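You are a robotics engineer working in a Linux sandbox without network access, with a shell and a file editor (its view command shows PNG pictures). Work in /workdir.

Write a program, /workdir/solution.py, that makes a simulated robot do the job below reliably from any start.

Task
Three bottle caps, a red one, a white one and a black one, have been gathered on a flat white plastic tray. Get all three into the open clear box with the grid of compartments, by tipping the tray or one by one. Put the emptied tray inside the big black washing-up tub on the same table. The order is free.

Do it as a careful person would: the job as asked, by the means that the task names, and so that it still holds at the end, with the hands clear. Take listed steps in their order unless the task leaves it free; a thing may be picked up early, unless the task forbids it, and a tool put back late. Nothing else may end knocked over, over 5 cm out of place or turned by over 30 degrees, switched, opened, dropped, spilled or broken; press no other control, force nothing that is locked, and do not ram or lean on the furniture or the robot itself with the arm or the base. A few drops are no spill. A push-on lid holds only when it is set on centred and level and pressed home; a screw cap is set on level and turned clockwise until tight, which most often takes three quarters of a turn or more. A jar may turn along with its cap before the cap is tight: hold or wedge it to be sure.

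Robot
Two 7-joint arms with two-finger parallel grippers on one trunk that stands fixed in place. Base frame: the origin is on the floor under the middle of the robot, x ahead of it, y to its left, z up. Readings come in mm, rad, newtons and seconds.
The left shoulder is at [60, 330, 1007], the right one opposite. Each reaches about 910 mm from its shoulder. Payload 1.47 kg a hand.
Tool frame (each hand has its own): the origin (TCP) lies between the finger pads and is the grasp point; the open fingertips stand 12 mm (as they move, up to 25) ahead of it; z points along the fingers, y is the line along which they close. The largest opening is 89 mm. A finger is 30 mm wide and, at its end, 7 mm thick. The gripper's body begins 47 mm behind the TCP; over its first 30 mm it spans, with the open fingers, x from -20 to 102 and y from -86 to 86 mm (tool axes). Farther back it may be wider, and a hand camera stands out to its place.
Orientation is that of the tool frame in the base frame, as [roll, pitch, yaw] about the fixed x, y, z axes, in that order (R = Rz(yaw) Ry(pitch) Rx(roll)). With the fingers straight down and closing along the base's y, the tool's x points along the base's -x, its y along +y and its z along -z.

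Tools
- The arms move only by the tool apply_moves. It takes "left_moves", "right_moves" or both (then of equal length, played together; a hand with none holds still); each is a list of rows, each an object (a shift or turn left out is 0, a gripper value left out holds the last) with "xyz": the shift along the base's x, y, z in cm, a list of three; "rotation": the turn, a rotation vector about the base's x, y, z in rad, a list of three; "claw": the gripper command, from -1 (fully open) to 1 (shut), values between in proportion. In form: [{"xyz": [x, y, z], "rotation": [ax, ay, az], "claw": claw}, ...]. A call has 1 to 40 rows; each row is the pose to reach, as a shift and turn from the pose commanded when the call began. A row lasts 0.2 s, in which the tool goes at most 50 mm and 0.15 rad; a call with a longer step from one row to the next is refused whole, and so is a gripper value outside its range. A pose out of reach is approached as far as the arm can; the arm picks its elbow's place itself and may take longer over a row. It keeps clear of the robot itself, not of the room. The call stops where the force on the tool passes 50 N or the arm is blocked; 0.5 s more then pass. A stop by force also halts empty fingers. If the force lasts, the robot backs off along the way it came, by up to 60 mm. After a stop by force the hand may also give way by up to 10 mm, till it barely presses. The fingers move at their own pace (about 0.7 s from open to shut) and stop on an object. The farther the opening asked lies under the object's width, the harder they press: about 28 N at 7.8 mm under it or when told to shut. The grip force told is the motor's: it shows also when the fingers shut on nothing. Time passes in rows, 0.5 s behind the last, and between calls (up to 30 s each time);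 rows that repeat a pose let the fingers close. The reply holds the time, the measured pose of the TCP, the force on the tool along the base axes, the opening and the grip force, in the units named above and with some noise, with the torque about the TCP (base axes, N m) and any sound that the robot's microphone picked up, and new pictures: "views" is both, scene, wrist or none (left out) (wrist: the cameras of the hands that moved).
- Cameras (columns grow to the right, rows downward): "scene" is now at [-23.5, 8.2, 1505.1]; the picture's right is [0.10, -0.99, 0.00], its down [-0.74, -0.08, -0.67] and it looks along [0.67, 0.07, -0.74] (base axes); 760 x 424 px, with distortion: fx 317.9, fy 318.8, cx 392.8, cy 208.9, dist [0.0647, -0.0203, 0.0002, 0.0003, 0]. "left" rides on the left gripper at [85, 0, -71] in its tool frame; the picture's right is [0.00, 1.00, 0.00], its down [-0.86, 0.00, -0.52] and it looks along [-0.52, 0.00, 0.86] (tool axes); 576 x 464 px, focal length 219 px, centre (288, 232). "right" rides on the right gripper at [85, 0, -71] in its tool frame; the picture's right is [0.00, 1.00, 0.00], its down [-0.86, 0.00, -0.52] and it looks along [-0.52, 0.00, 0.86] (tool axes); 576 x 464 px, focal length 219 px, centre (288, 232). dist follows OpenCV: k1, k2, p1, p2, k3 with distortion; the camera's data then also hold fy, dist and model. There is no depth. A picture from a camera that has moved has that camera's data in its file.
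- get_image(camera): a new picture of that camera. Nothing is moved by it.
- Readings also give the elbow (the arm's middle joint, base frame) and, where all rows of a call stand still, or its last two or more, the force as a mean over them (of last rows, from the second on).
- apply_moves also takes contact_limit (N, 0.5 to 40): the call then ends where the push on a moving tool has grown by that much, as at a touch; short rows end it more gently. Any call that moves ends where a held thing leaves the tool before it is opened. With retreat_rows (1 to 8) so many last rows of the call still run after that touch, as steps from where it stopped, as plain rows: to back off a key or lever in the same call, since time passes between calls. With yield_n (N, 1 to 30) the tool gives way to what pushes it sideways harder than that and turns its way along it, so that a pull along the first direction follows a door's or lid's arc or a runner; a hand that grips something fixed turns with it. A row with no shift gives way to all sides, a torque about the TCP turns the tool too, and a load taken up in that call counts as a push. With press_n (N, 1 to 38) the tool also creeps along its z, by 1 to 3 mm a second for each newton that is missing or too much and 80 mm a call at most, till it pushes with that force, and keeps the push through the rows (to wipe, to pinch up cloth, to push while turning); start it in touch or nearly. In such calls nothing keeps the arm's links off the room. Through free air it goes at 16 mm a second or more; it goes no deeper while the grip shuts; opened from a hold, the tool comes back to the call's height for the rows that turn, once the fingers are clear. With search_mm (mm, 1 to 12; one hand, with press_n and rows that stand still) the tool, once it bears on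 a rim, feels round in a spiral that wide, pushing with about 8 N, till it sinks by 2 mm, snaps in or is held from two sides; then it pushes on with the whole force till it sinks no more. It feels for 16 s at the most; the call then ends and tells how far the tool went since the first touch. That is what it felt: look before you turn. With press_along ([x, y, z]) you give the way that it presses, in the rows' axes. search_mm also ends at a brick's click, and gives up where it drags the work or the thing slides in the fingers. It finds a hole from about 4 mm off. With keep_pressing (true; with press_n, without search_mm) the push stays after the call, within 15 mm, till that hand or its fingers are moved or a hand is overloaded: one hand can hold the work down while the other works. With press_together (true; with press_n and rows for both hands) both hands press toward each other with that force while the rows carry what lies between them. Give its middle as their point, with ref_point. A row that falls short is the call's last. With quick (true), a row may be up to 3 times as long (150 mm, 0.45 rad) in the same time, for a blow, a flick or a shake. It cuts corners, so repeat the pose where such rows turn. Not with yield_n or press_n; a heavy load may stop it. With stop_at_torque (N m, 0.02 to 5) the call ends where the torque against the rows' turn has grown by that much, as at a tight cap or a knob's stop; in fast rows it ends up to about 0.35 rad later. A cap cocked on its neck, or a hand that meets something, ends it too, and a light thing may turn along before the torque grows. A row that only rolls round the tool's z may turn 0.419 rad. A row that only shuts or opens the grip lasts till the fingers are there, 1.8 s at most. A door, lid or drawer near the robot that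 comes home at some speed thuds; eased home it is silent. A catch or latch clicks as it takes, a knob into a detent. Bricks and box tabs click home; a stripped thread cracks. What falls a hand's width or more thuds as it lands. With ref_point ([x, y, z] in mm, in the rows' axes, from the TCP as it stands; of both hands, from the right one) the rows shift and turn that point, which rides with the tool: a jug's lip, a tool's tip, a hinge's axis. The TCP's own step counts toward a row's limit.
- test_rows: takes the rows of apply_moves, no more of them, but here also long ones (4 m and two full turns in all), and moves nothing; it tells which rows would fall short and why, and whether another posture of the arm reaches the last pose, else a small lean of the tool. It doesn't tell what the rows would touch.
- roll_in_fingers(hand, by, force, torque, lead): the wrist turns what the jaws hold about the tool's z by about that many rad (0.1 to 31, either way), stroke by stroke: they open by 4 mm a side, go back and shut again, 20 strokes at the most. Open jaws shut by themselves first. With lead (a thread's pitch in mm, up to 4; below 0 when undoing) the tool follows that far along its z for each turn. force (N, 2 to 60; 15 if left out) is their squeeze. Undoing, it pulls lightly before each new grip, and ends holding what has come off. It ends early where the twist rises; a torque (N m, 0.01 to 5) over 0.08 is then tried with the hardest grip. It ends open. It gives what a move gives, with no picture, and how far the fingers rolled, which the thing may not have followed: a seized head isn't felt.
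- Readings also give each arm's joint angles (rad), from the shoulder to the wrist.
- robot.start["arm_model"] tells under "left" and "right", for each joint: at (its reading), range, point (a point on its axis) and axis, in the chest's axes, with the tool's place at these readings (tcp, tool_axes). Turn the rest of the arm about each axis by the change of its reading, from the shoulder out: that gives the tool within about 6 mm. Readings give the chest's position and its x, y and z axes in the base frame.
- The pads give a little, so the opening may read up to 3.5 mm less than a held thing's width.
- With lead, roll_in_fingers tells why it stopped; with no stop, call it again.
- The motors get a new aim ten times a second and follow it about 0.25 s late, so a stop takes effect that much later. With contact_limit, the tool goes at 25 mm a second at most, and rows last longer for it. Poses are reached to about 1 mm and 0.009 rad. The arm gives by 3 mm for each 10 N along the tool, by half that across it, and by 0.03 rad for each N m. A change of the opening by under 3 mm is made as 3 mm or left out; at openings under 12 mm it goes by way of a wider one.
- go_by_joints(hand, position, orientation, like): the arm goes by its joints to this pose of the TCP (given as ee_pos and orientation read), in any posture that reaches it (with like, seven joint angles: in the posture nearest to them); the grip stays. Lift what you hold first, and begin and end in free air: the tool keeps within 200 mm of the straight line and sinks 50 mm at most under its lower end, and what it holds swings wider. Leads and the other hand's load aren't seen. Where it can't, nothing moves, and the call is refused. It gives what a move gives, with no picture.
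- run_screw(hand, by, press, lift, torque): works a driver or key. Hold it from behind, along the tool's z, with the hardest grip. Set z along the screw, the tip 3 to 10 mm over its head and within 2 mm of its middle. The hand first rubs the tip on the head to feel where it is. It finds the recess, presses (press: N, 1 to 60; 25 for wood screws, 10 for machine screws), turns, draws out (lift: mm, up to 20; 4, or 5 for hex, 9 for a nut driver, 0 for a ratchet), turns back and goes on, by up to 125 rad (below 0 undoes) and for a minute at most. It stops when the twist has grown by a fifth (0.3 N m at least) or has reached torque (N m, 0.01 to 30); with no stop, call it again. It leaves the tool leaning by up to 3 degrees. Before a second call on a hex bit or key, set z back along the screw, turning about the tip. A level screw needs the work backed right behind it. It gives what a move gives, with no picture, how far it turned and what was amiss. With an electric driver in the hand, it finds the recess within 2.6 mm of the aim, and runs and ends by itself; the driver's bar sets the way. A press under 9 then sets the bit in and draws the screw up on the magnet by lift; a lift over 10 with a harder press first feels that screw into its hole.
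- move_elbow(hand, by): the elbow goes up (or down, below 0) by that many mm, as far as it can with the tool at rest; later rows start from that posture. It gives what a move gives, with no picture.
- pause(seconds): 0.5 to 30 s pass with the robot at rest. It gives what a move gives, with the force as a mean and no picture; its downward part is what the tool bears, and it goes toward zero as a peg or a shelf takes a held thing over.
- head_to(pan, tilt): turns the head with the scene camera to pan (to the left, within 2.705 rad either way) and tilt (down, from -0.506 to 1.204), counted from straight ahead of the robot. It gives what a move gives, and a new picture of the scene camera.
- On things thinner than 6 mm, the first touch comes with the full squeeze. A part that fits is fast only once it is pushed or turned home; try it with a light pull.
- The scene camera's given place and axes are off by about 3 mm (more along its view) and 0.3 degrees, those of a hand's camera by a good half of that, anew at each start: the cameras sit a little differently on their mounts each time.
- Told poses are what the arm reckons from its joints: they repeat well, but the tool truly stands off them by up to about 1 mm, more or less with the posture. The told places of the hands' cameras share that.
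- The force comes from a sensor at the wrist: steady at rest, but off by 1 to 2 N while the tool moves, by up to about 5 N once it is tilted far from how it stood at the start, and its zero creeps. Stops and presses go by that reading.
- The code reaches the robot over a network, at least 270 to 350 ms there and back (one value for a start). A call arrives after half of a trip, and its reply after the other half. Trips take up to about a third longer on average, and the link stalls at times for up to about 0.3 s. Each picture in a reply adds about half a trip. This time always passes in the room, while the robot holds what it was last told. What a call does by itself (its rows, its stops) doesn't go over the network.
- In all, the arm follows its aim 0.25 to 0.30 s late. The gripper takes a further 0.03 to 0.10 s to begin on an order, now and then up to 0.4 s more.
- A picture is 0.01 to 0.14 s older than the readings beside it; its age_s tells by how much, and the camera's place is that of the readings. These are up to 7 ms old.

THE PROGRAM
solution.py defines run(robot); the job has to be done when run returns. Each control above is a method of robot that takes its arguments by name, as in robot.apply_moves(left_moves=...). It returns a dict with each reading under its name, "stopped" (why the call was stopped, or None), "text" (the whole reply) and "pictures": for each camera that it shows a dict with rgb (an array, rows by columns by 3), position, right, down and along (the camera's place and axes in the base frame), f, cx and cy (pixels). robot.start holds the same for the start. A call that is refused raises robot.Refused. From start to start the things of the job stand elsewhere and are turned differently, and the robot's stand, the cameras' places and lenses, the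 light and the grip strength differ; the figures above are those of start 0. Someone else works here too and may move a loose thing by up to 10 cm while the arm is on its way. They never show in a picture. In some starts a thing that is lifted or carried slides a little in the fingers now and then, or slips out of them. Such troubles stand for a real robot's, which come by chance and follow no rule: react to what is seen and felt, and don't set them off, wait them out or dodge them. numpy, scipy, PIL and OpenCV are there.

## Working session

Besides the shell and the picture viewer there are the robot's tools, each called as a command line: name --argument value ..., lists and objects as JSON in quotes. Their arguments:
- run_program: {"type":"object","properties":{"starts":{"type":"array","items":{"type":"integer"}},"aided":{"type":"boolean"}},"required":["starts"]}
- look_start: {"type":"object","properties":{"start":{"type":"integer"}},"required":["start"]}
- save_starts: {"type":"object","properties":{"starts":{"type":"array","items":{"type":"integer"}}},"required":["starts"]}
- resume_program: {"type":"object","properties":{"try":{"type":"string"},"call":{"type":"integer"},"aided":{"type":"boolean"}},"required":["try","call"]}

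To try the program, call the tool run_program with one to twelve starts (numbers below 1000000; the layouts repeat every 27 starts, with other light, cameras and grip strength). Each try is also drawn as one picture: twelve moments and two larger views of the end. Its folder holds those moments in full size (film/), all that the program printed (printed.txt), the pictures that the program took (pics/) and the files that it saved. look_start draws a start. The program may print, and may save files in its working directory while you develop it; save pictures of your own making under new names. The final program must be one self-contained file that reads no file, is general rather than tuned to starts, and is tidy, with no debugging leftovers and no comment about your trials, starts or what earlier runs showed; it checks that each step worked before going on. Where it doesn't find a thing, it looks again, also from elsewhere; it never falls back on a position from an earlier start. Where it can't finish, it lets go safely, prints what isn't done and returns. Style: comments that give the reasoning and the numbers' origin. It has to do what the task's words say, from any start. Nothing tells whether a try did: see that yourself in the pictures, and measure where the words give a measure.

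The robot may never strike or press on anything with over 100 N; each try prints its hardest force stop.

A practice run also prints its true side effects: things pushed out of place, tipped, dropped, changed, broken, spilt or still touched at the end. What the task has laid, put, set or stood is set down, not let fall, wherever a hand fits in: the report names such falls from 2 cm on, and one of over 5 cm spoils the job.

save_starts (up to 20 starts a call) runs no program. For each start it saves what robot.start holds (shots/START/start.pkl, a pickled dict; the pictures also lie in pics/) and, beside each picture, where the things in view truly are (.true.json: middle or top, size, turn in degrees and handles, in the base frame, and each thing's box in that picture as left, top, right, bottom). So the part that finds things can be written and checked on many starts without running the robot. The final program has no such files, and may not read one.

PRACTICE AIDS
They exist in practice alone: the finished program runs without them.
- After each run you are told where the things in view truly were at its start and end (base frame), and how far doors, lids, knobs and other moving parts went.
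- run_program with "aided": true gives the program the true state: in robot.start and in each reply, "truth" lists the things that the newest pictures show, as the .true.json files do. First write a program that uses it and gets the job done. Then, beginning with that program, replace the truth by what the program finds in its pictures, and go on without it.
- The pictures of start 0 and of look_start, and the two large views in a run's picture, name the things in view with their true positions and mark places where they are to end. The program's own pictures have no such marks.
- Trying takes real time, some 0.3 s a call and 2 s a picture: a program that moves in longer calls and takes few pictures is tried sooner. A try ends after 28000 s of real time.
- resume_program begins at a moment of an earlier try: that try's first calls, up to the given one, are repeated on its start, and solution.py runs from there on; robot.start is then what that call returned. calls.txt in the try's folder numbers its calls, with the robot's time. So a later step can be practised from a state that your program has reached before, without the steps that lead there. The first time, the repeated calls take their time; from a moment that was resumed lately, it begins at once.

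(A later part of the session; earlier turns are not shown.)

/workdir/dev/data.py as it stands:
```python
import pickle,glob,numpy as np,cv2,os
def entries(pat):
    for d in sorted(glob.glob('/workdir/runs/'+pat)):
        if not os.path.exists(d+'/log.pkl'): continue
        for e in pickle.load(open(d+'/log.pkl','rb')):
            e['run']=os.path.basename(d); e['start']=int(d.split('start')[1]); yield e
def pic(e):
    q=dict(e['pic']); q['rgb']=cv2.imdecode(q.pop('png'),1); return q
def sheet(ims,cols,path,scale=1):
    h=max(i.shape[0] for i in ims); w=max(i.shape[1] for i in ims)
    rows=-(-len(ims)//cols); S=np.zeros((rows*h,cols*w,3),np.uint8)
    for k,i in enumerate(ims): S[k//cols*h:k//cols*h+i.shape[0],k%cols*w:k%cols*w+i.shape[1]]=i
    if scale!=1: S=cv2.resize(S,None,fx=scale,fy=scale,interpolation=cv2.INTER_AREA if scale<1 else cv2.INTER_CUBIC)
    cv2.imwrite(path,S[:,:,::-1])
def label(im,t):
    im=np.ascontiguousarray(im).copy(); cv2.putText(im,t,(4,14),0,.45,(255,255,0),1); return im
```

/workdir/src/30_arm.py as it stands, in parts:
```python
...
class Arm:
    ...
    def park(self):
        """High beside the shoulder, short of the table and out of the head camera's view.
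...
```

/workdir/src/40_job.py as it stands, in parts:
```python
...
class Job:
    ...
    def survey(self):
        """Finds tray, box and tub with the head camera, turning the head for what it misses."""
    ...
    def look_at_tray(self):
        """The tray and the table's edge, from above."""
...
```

View /workdir/pics/left.png

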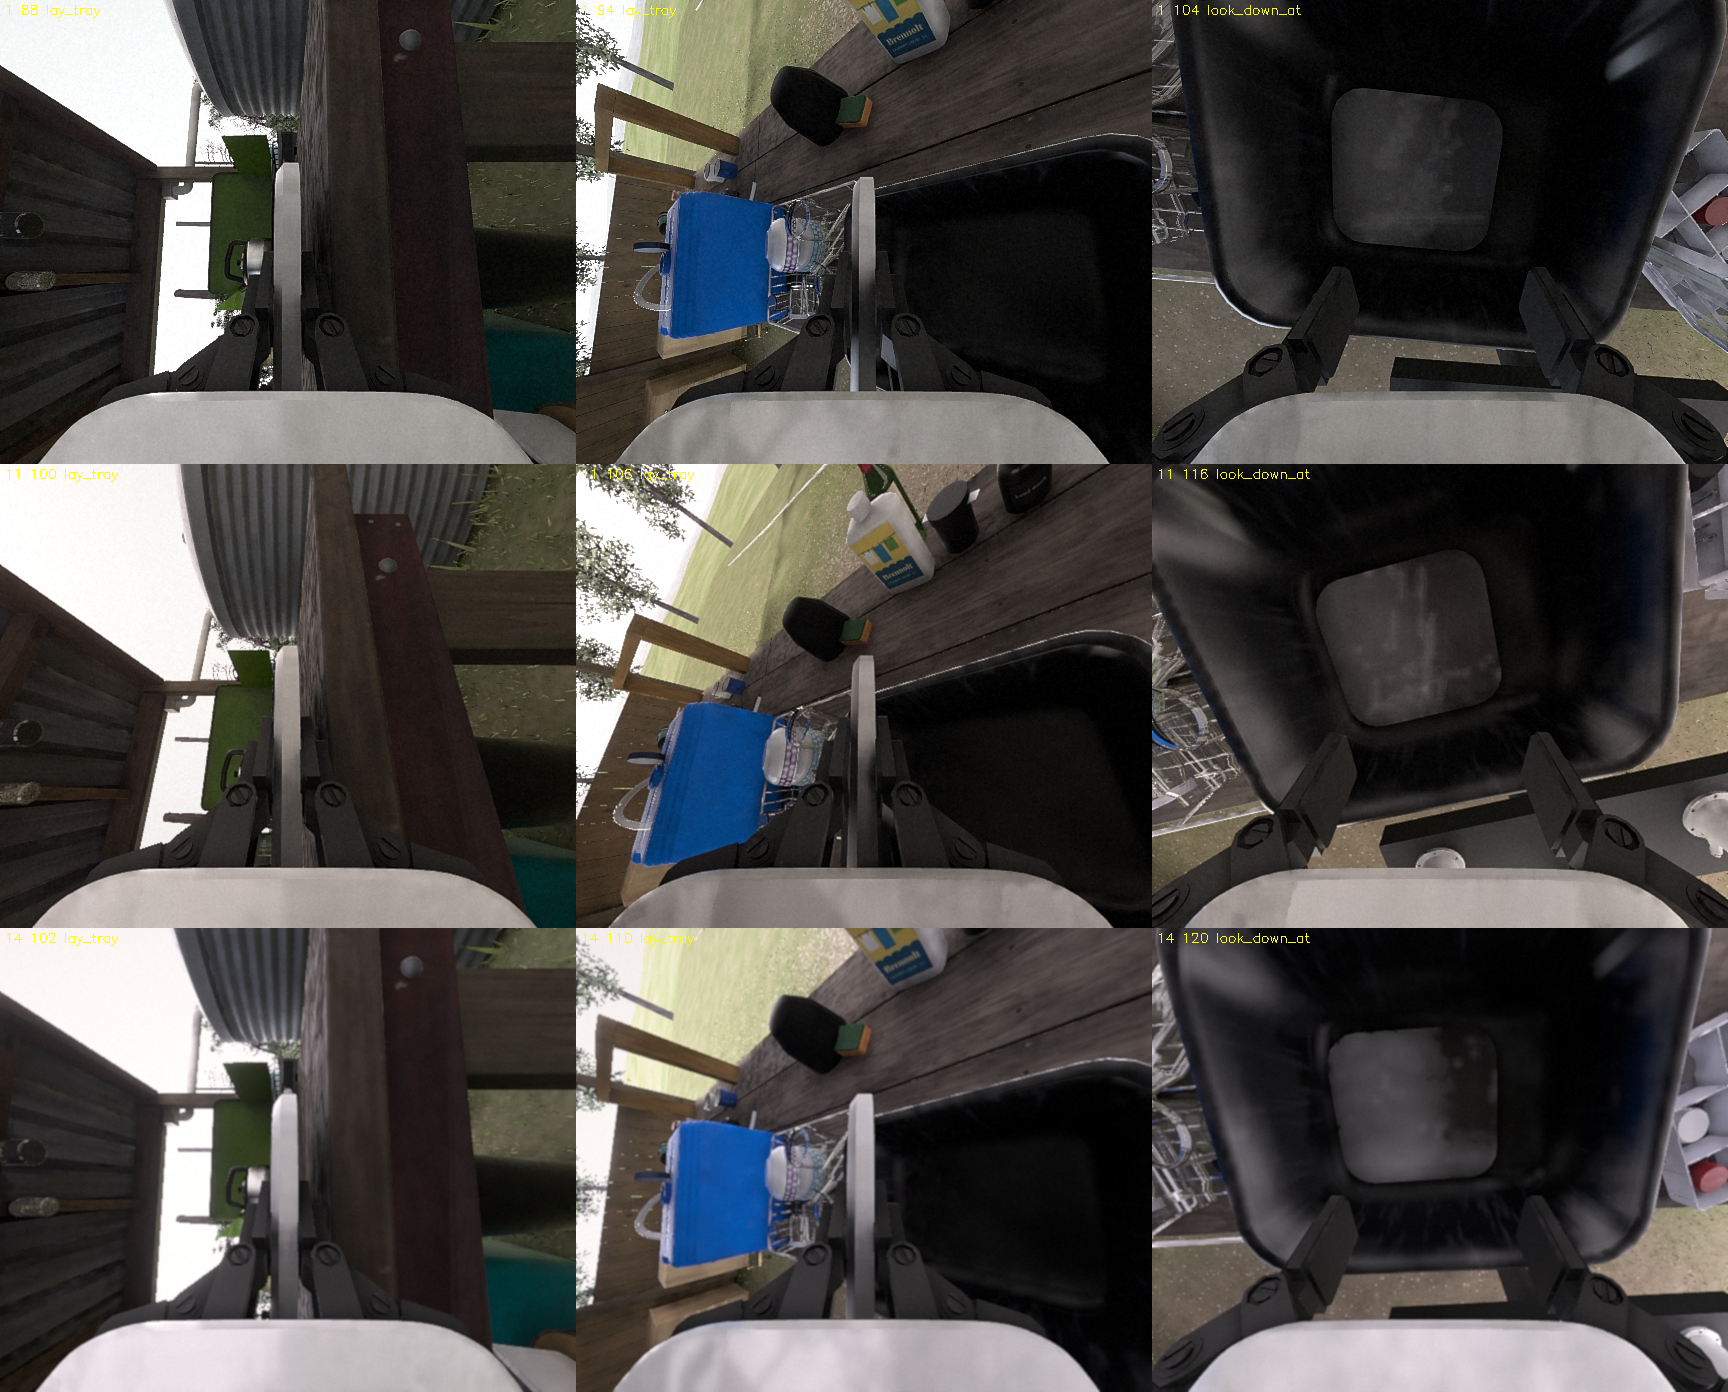

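```bash
cd /workdir && python3 - <<'EOF'
import sys; sys.path.insert(0,'dev')
from data import *
E=[e for e in entries('011_*')]
ims=[label(pic(e)['rgb'],f"{e['start']} {e['n']} {e['why'][0]}") for e in E if e['cam']=='right' and e['start'] in(26,)]
sheet(ims[:12],3,'pics/right.png')
ims=[label(pic(e)['rgb'],f"{e['start']} {e['n']} {e['why'][0]}") for e in E if e['cam']=='scene' and e['why'][0]=='survey']
sheet(ims,2,'pics/scene.png')
EOF
```

```text
(no output)
```

View /workdir/pics/right.png

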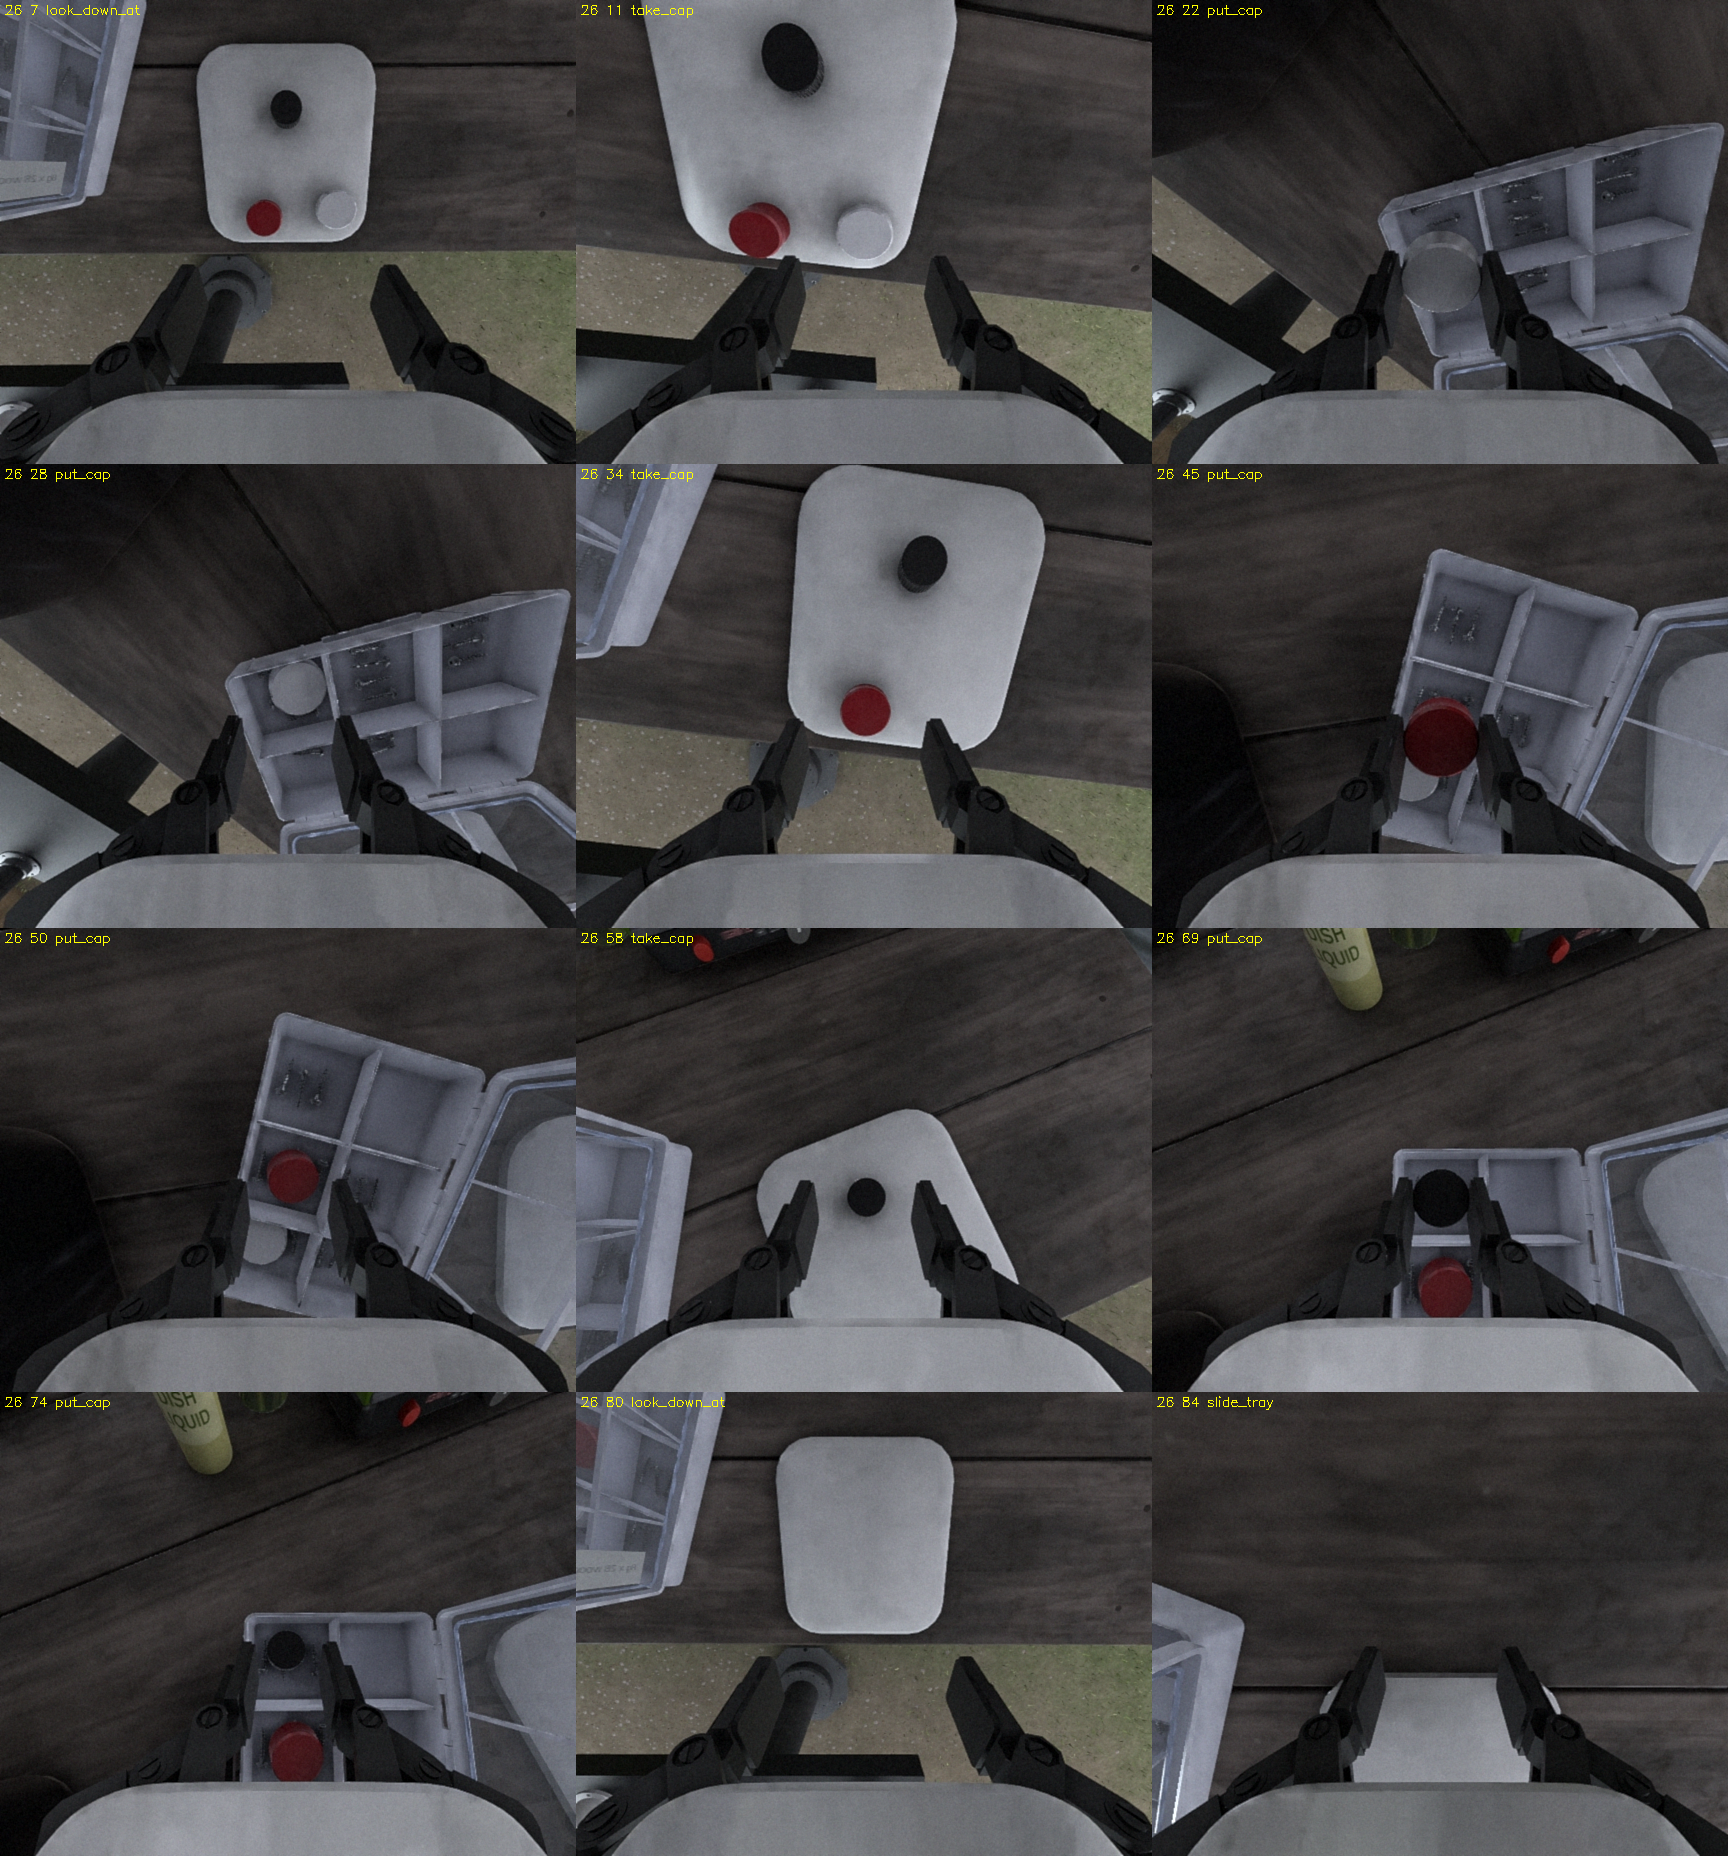

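View /workdir/pics/scene.png

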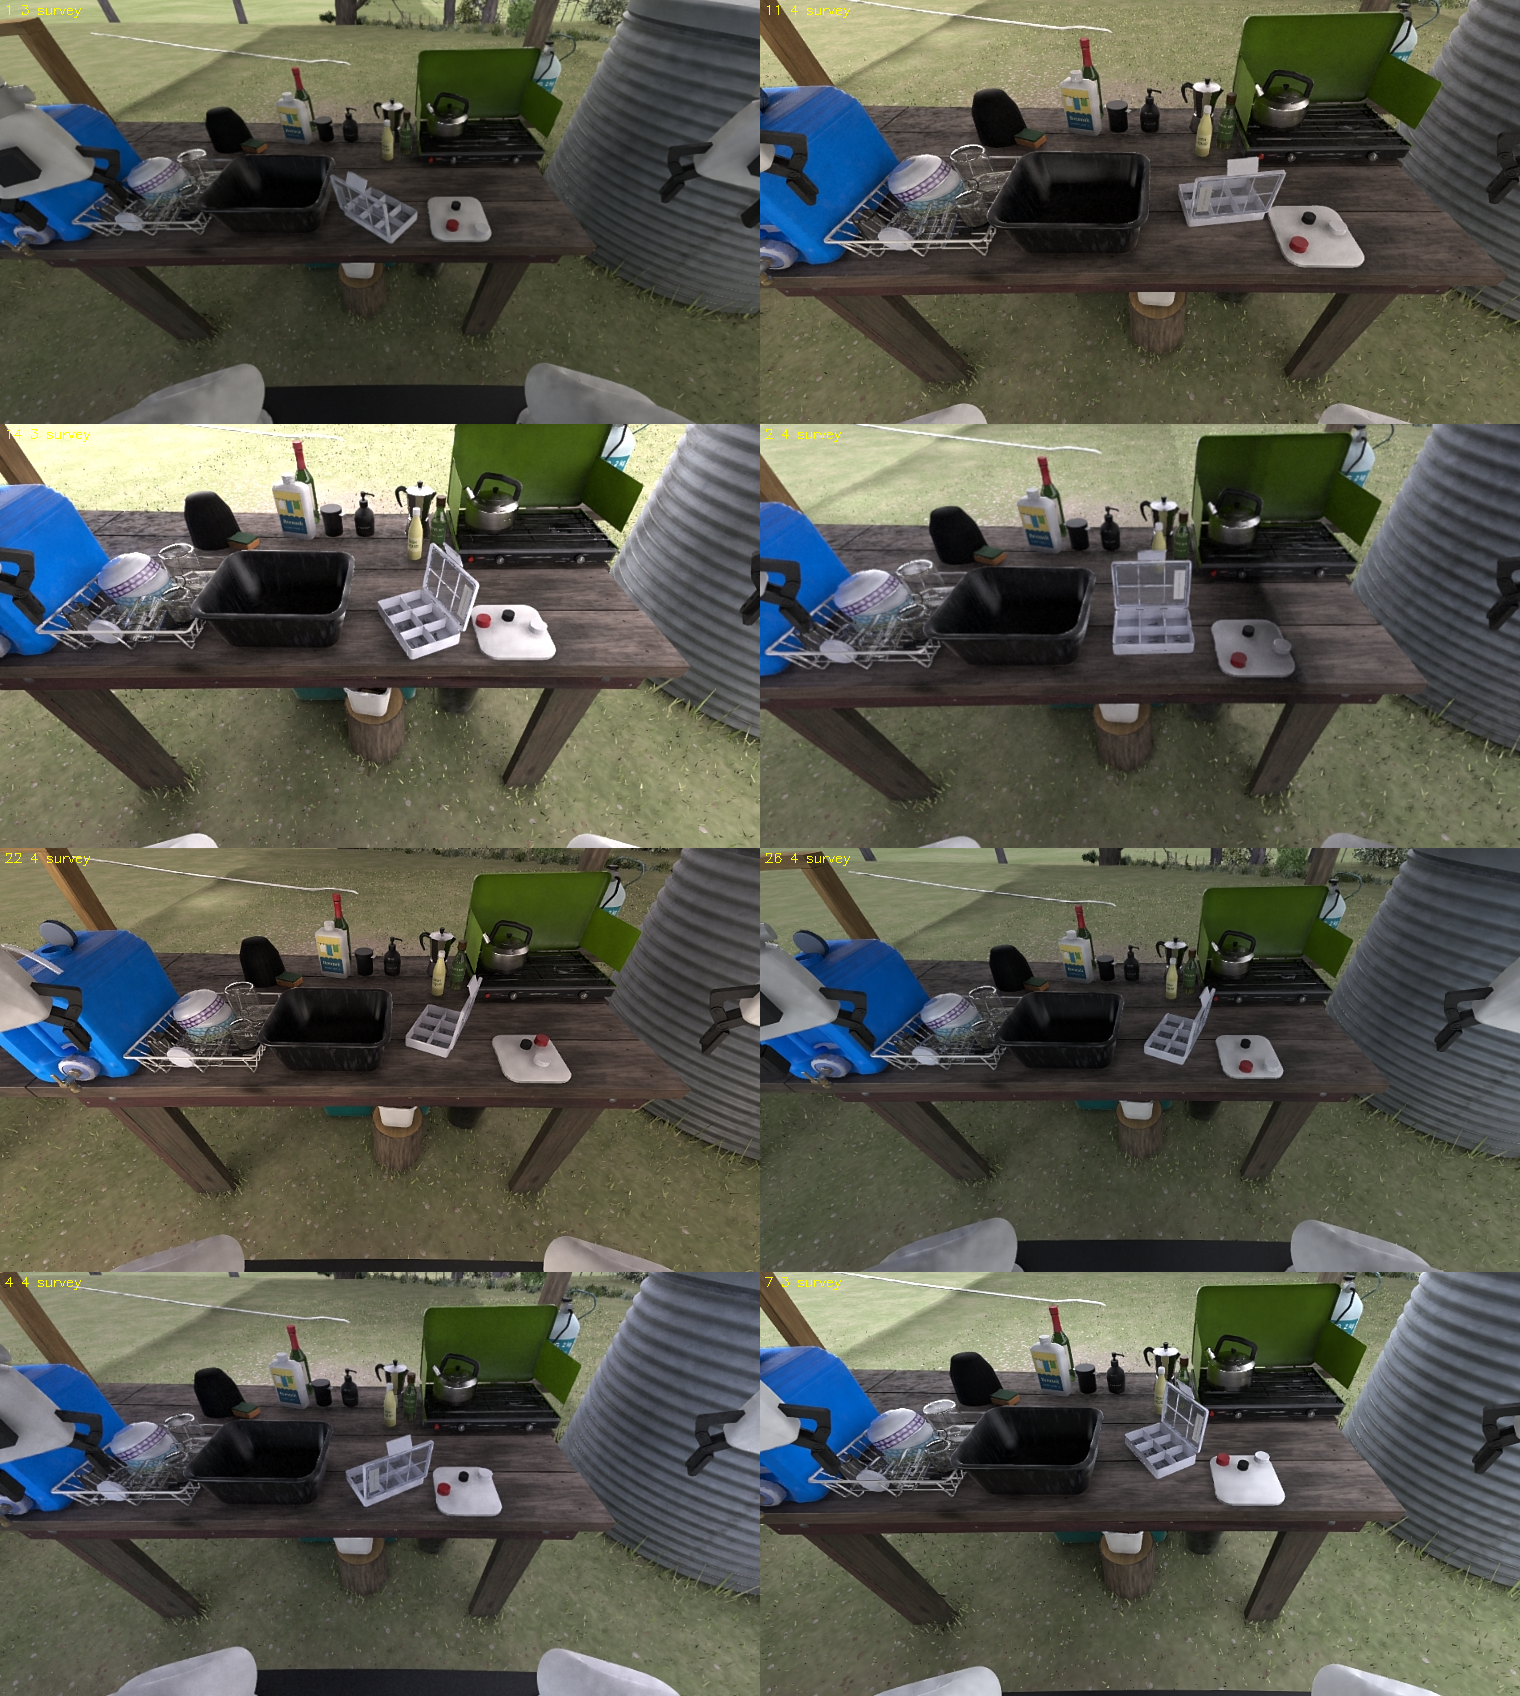

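```bash
cd /workdir && cat > /tmp/collect.py <<'EOF'

def run(robot):
    job = Job(robot)
    for arm in (job.left, job.right):
        arm.park()
    job.survey()
    job.look_at_tray()
EOF
cat src/10_geometry.py dev/fake.py src/30_arm.py src/40_job.py /tmp/collect.py dev/spy.py > solution.py
```

```text
(no output)
```

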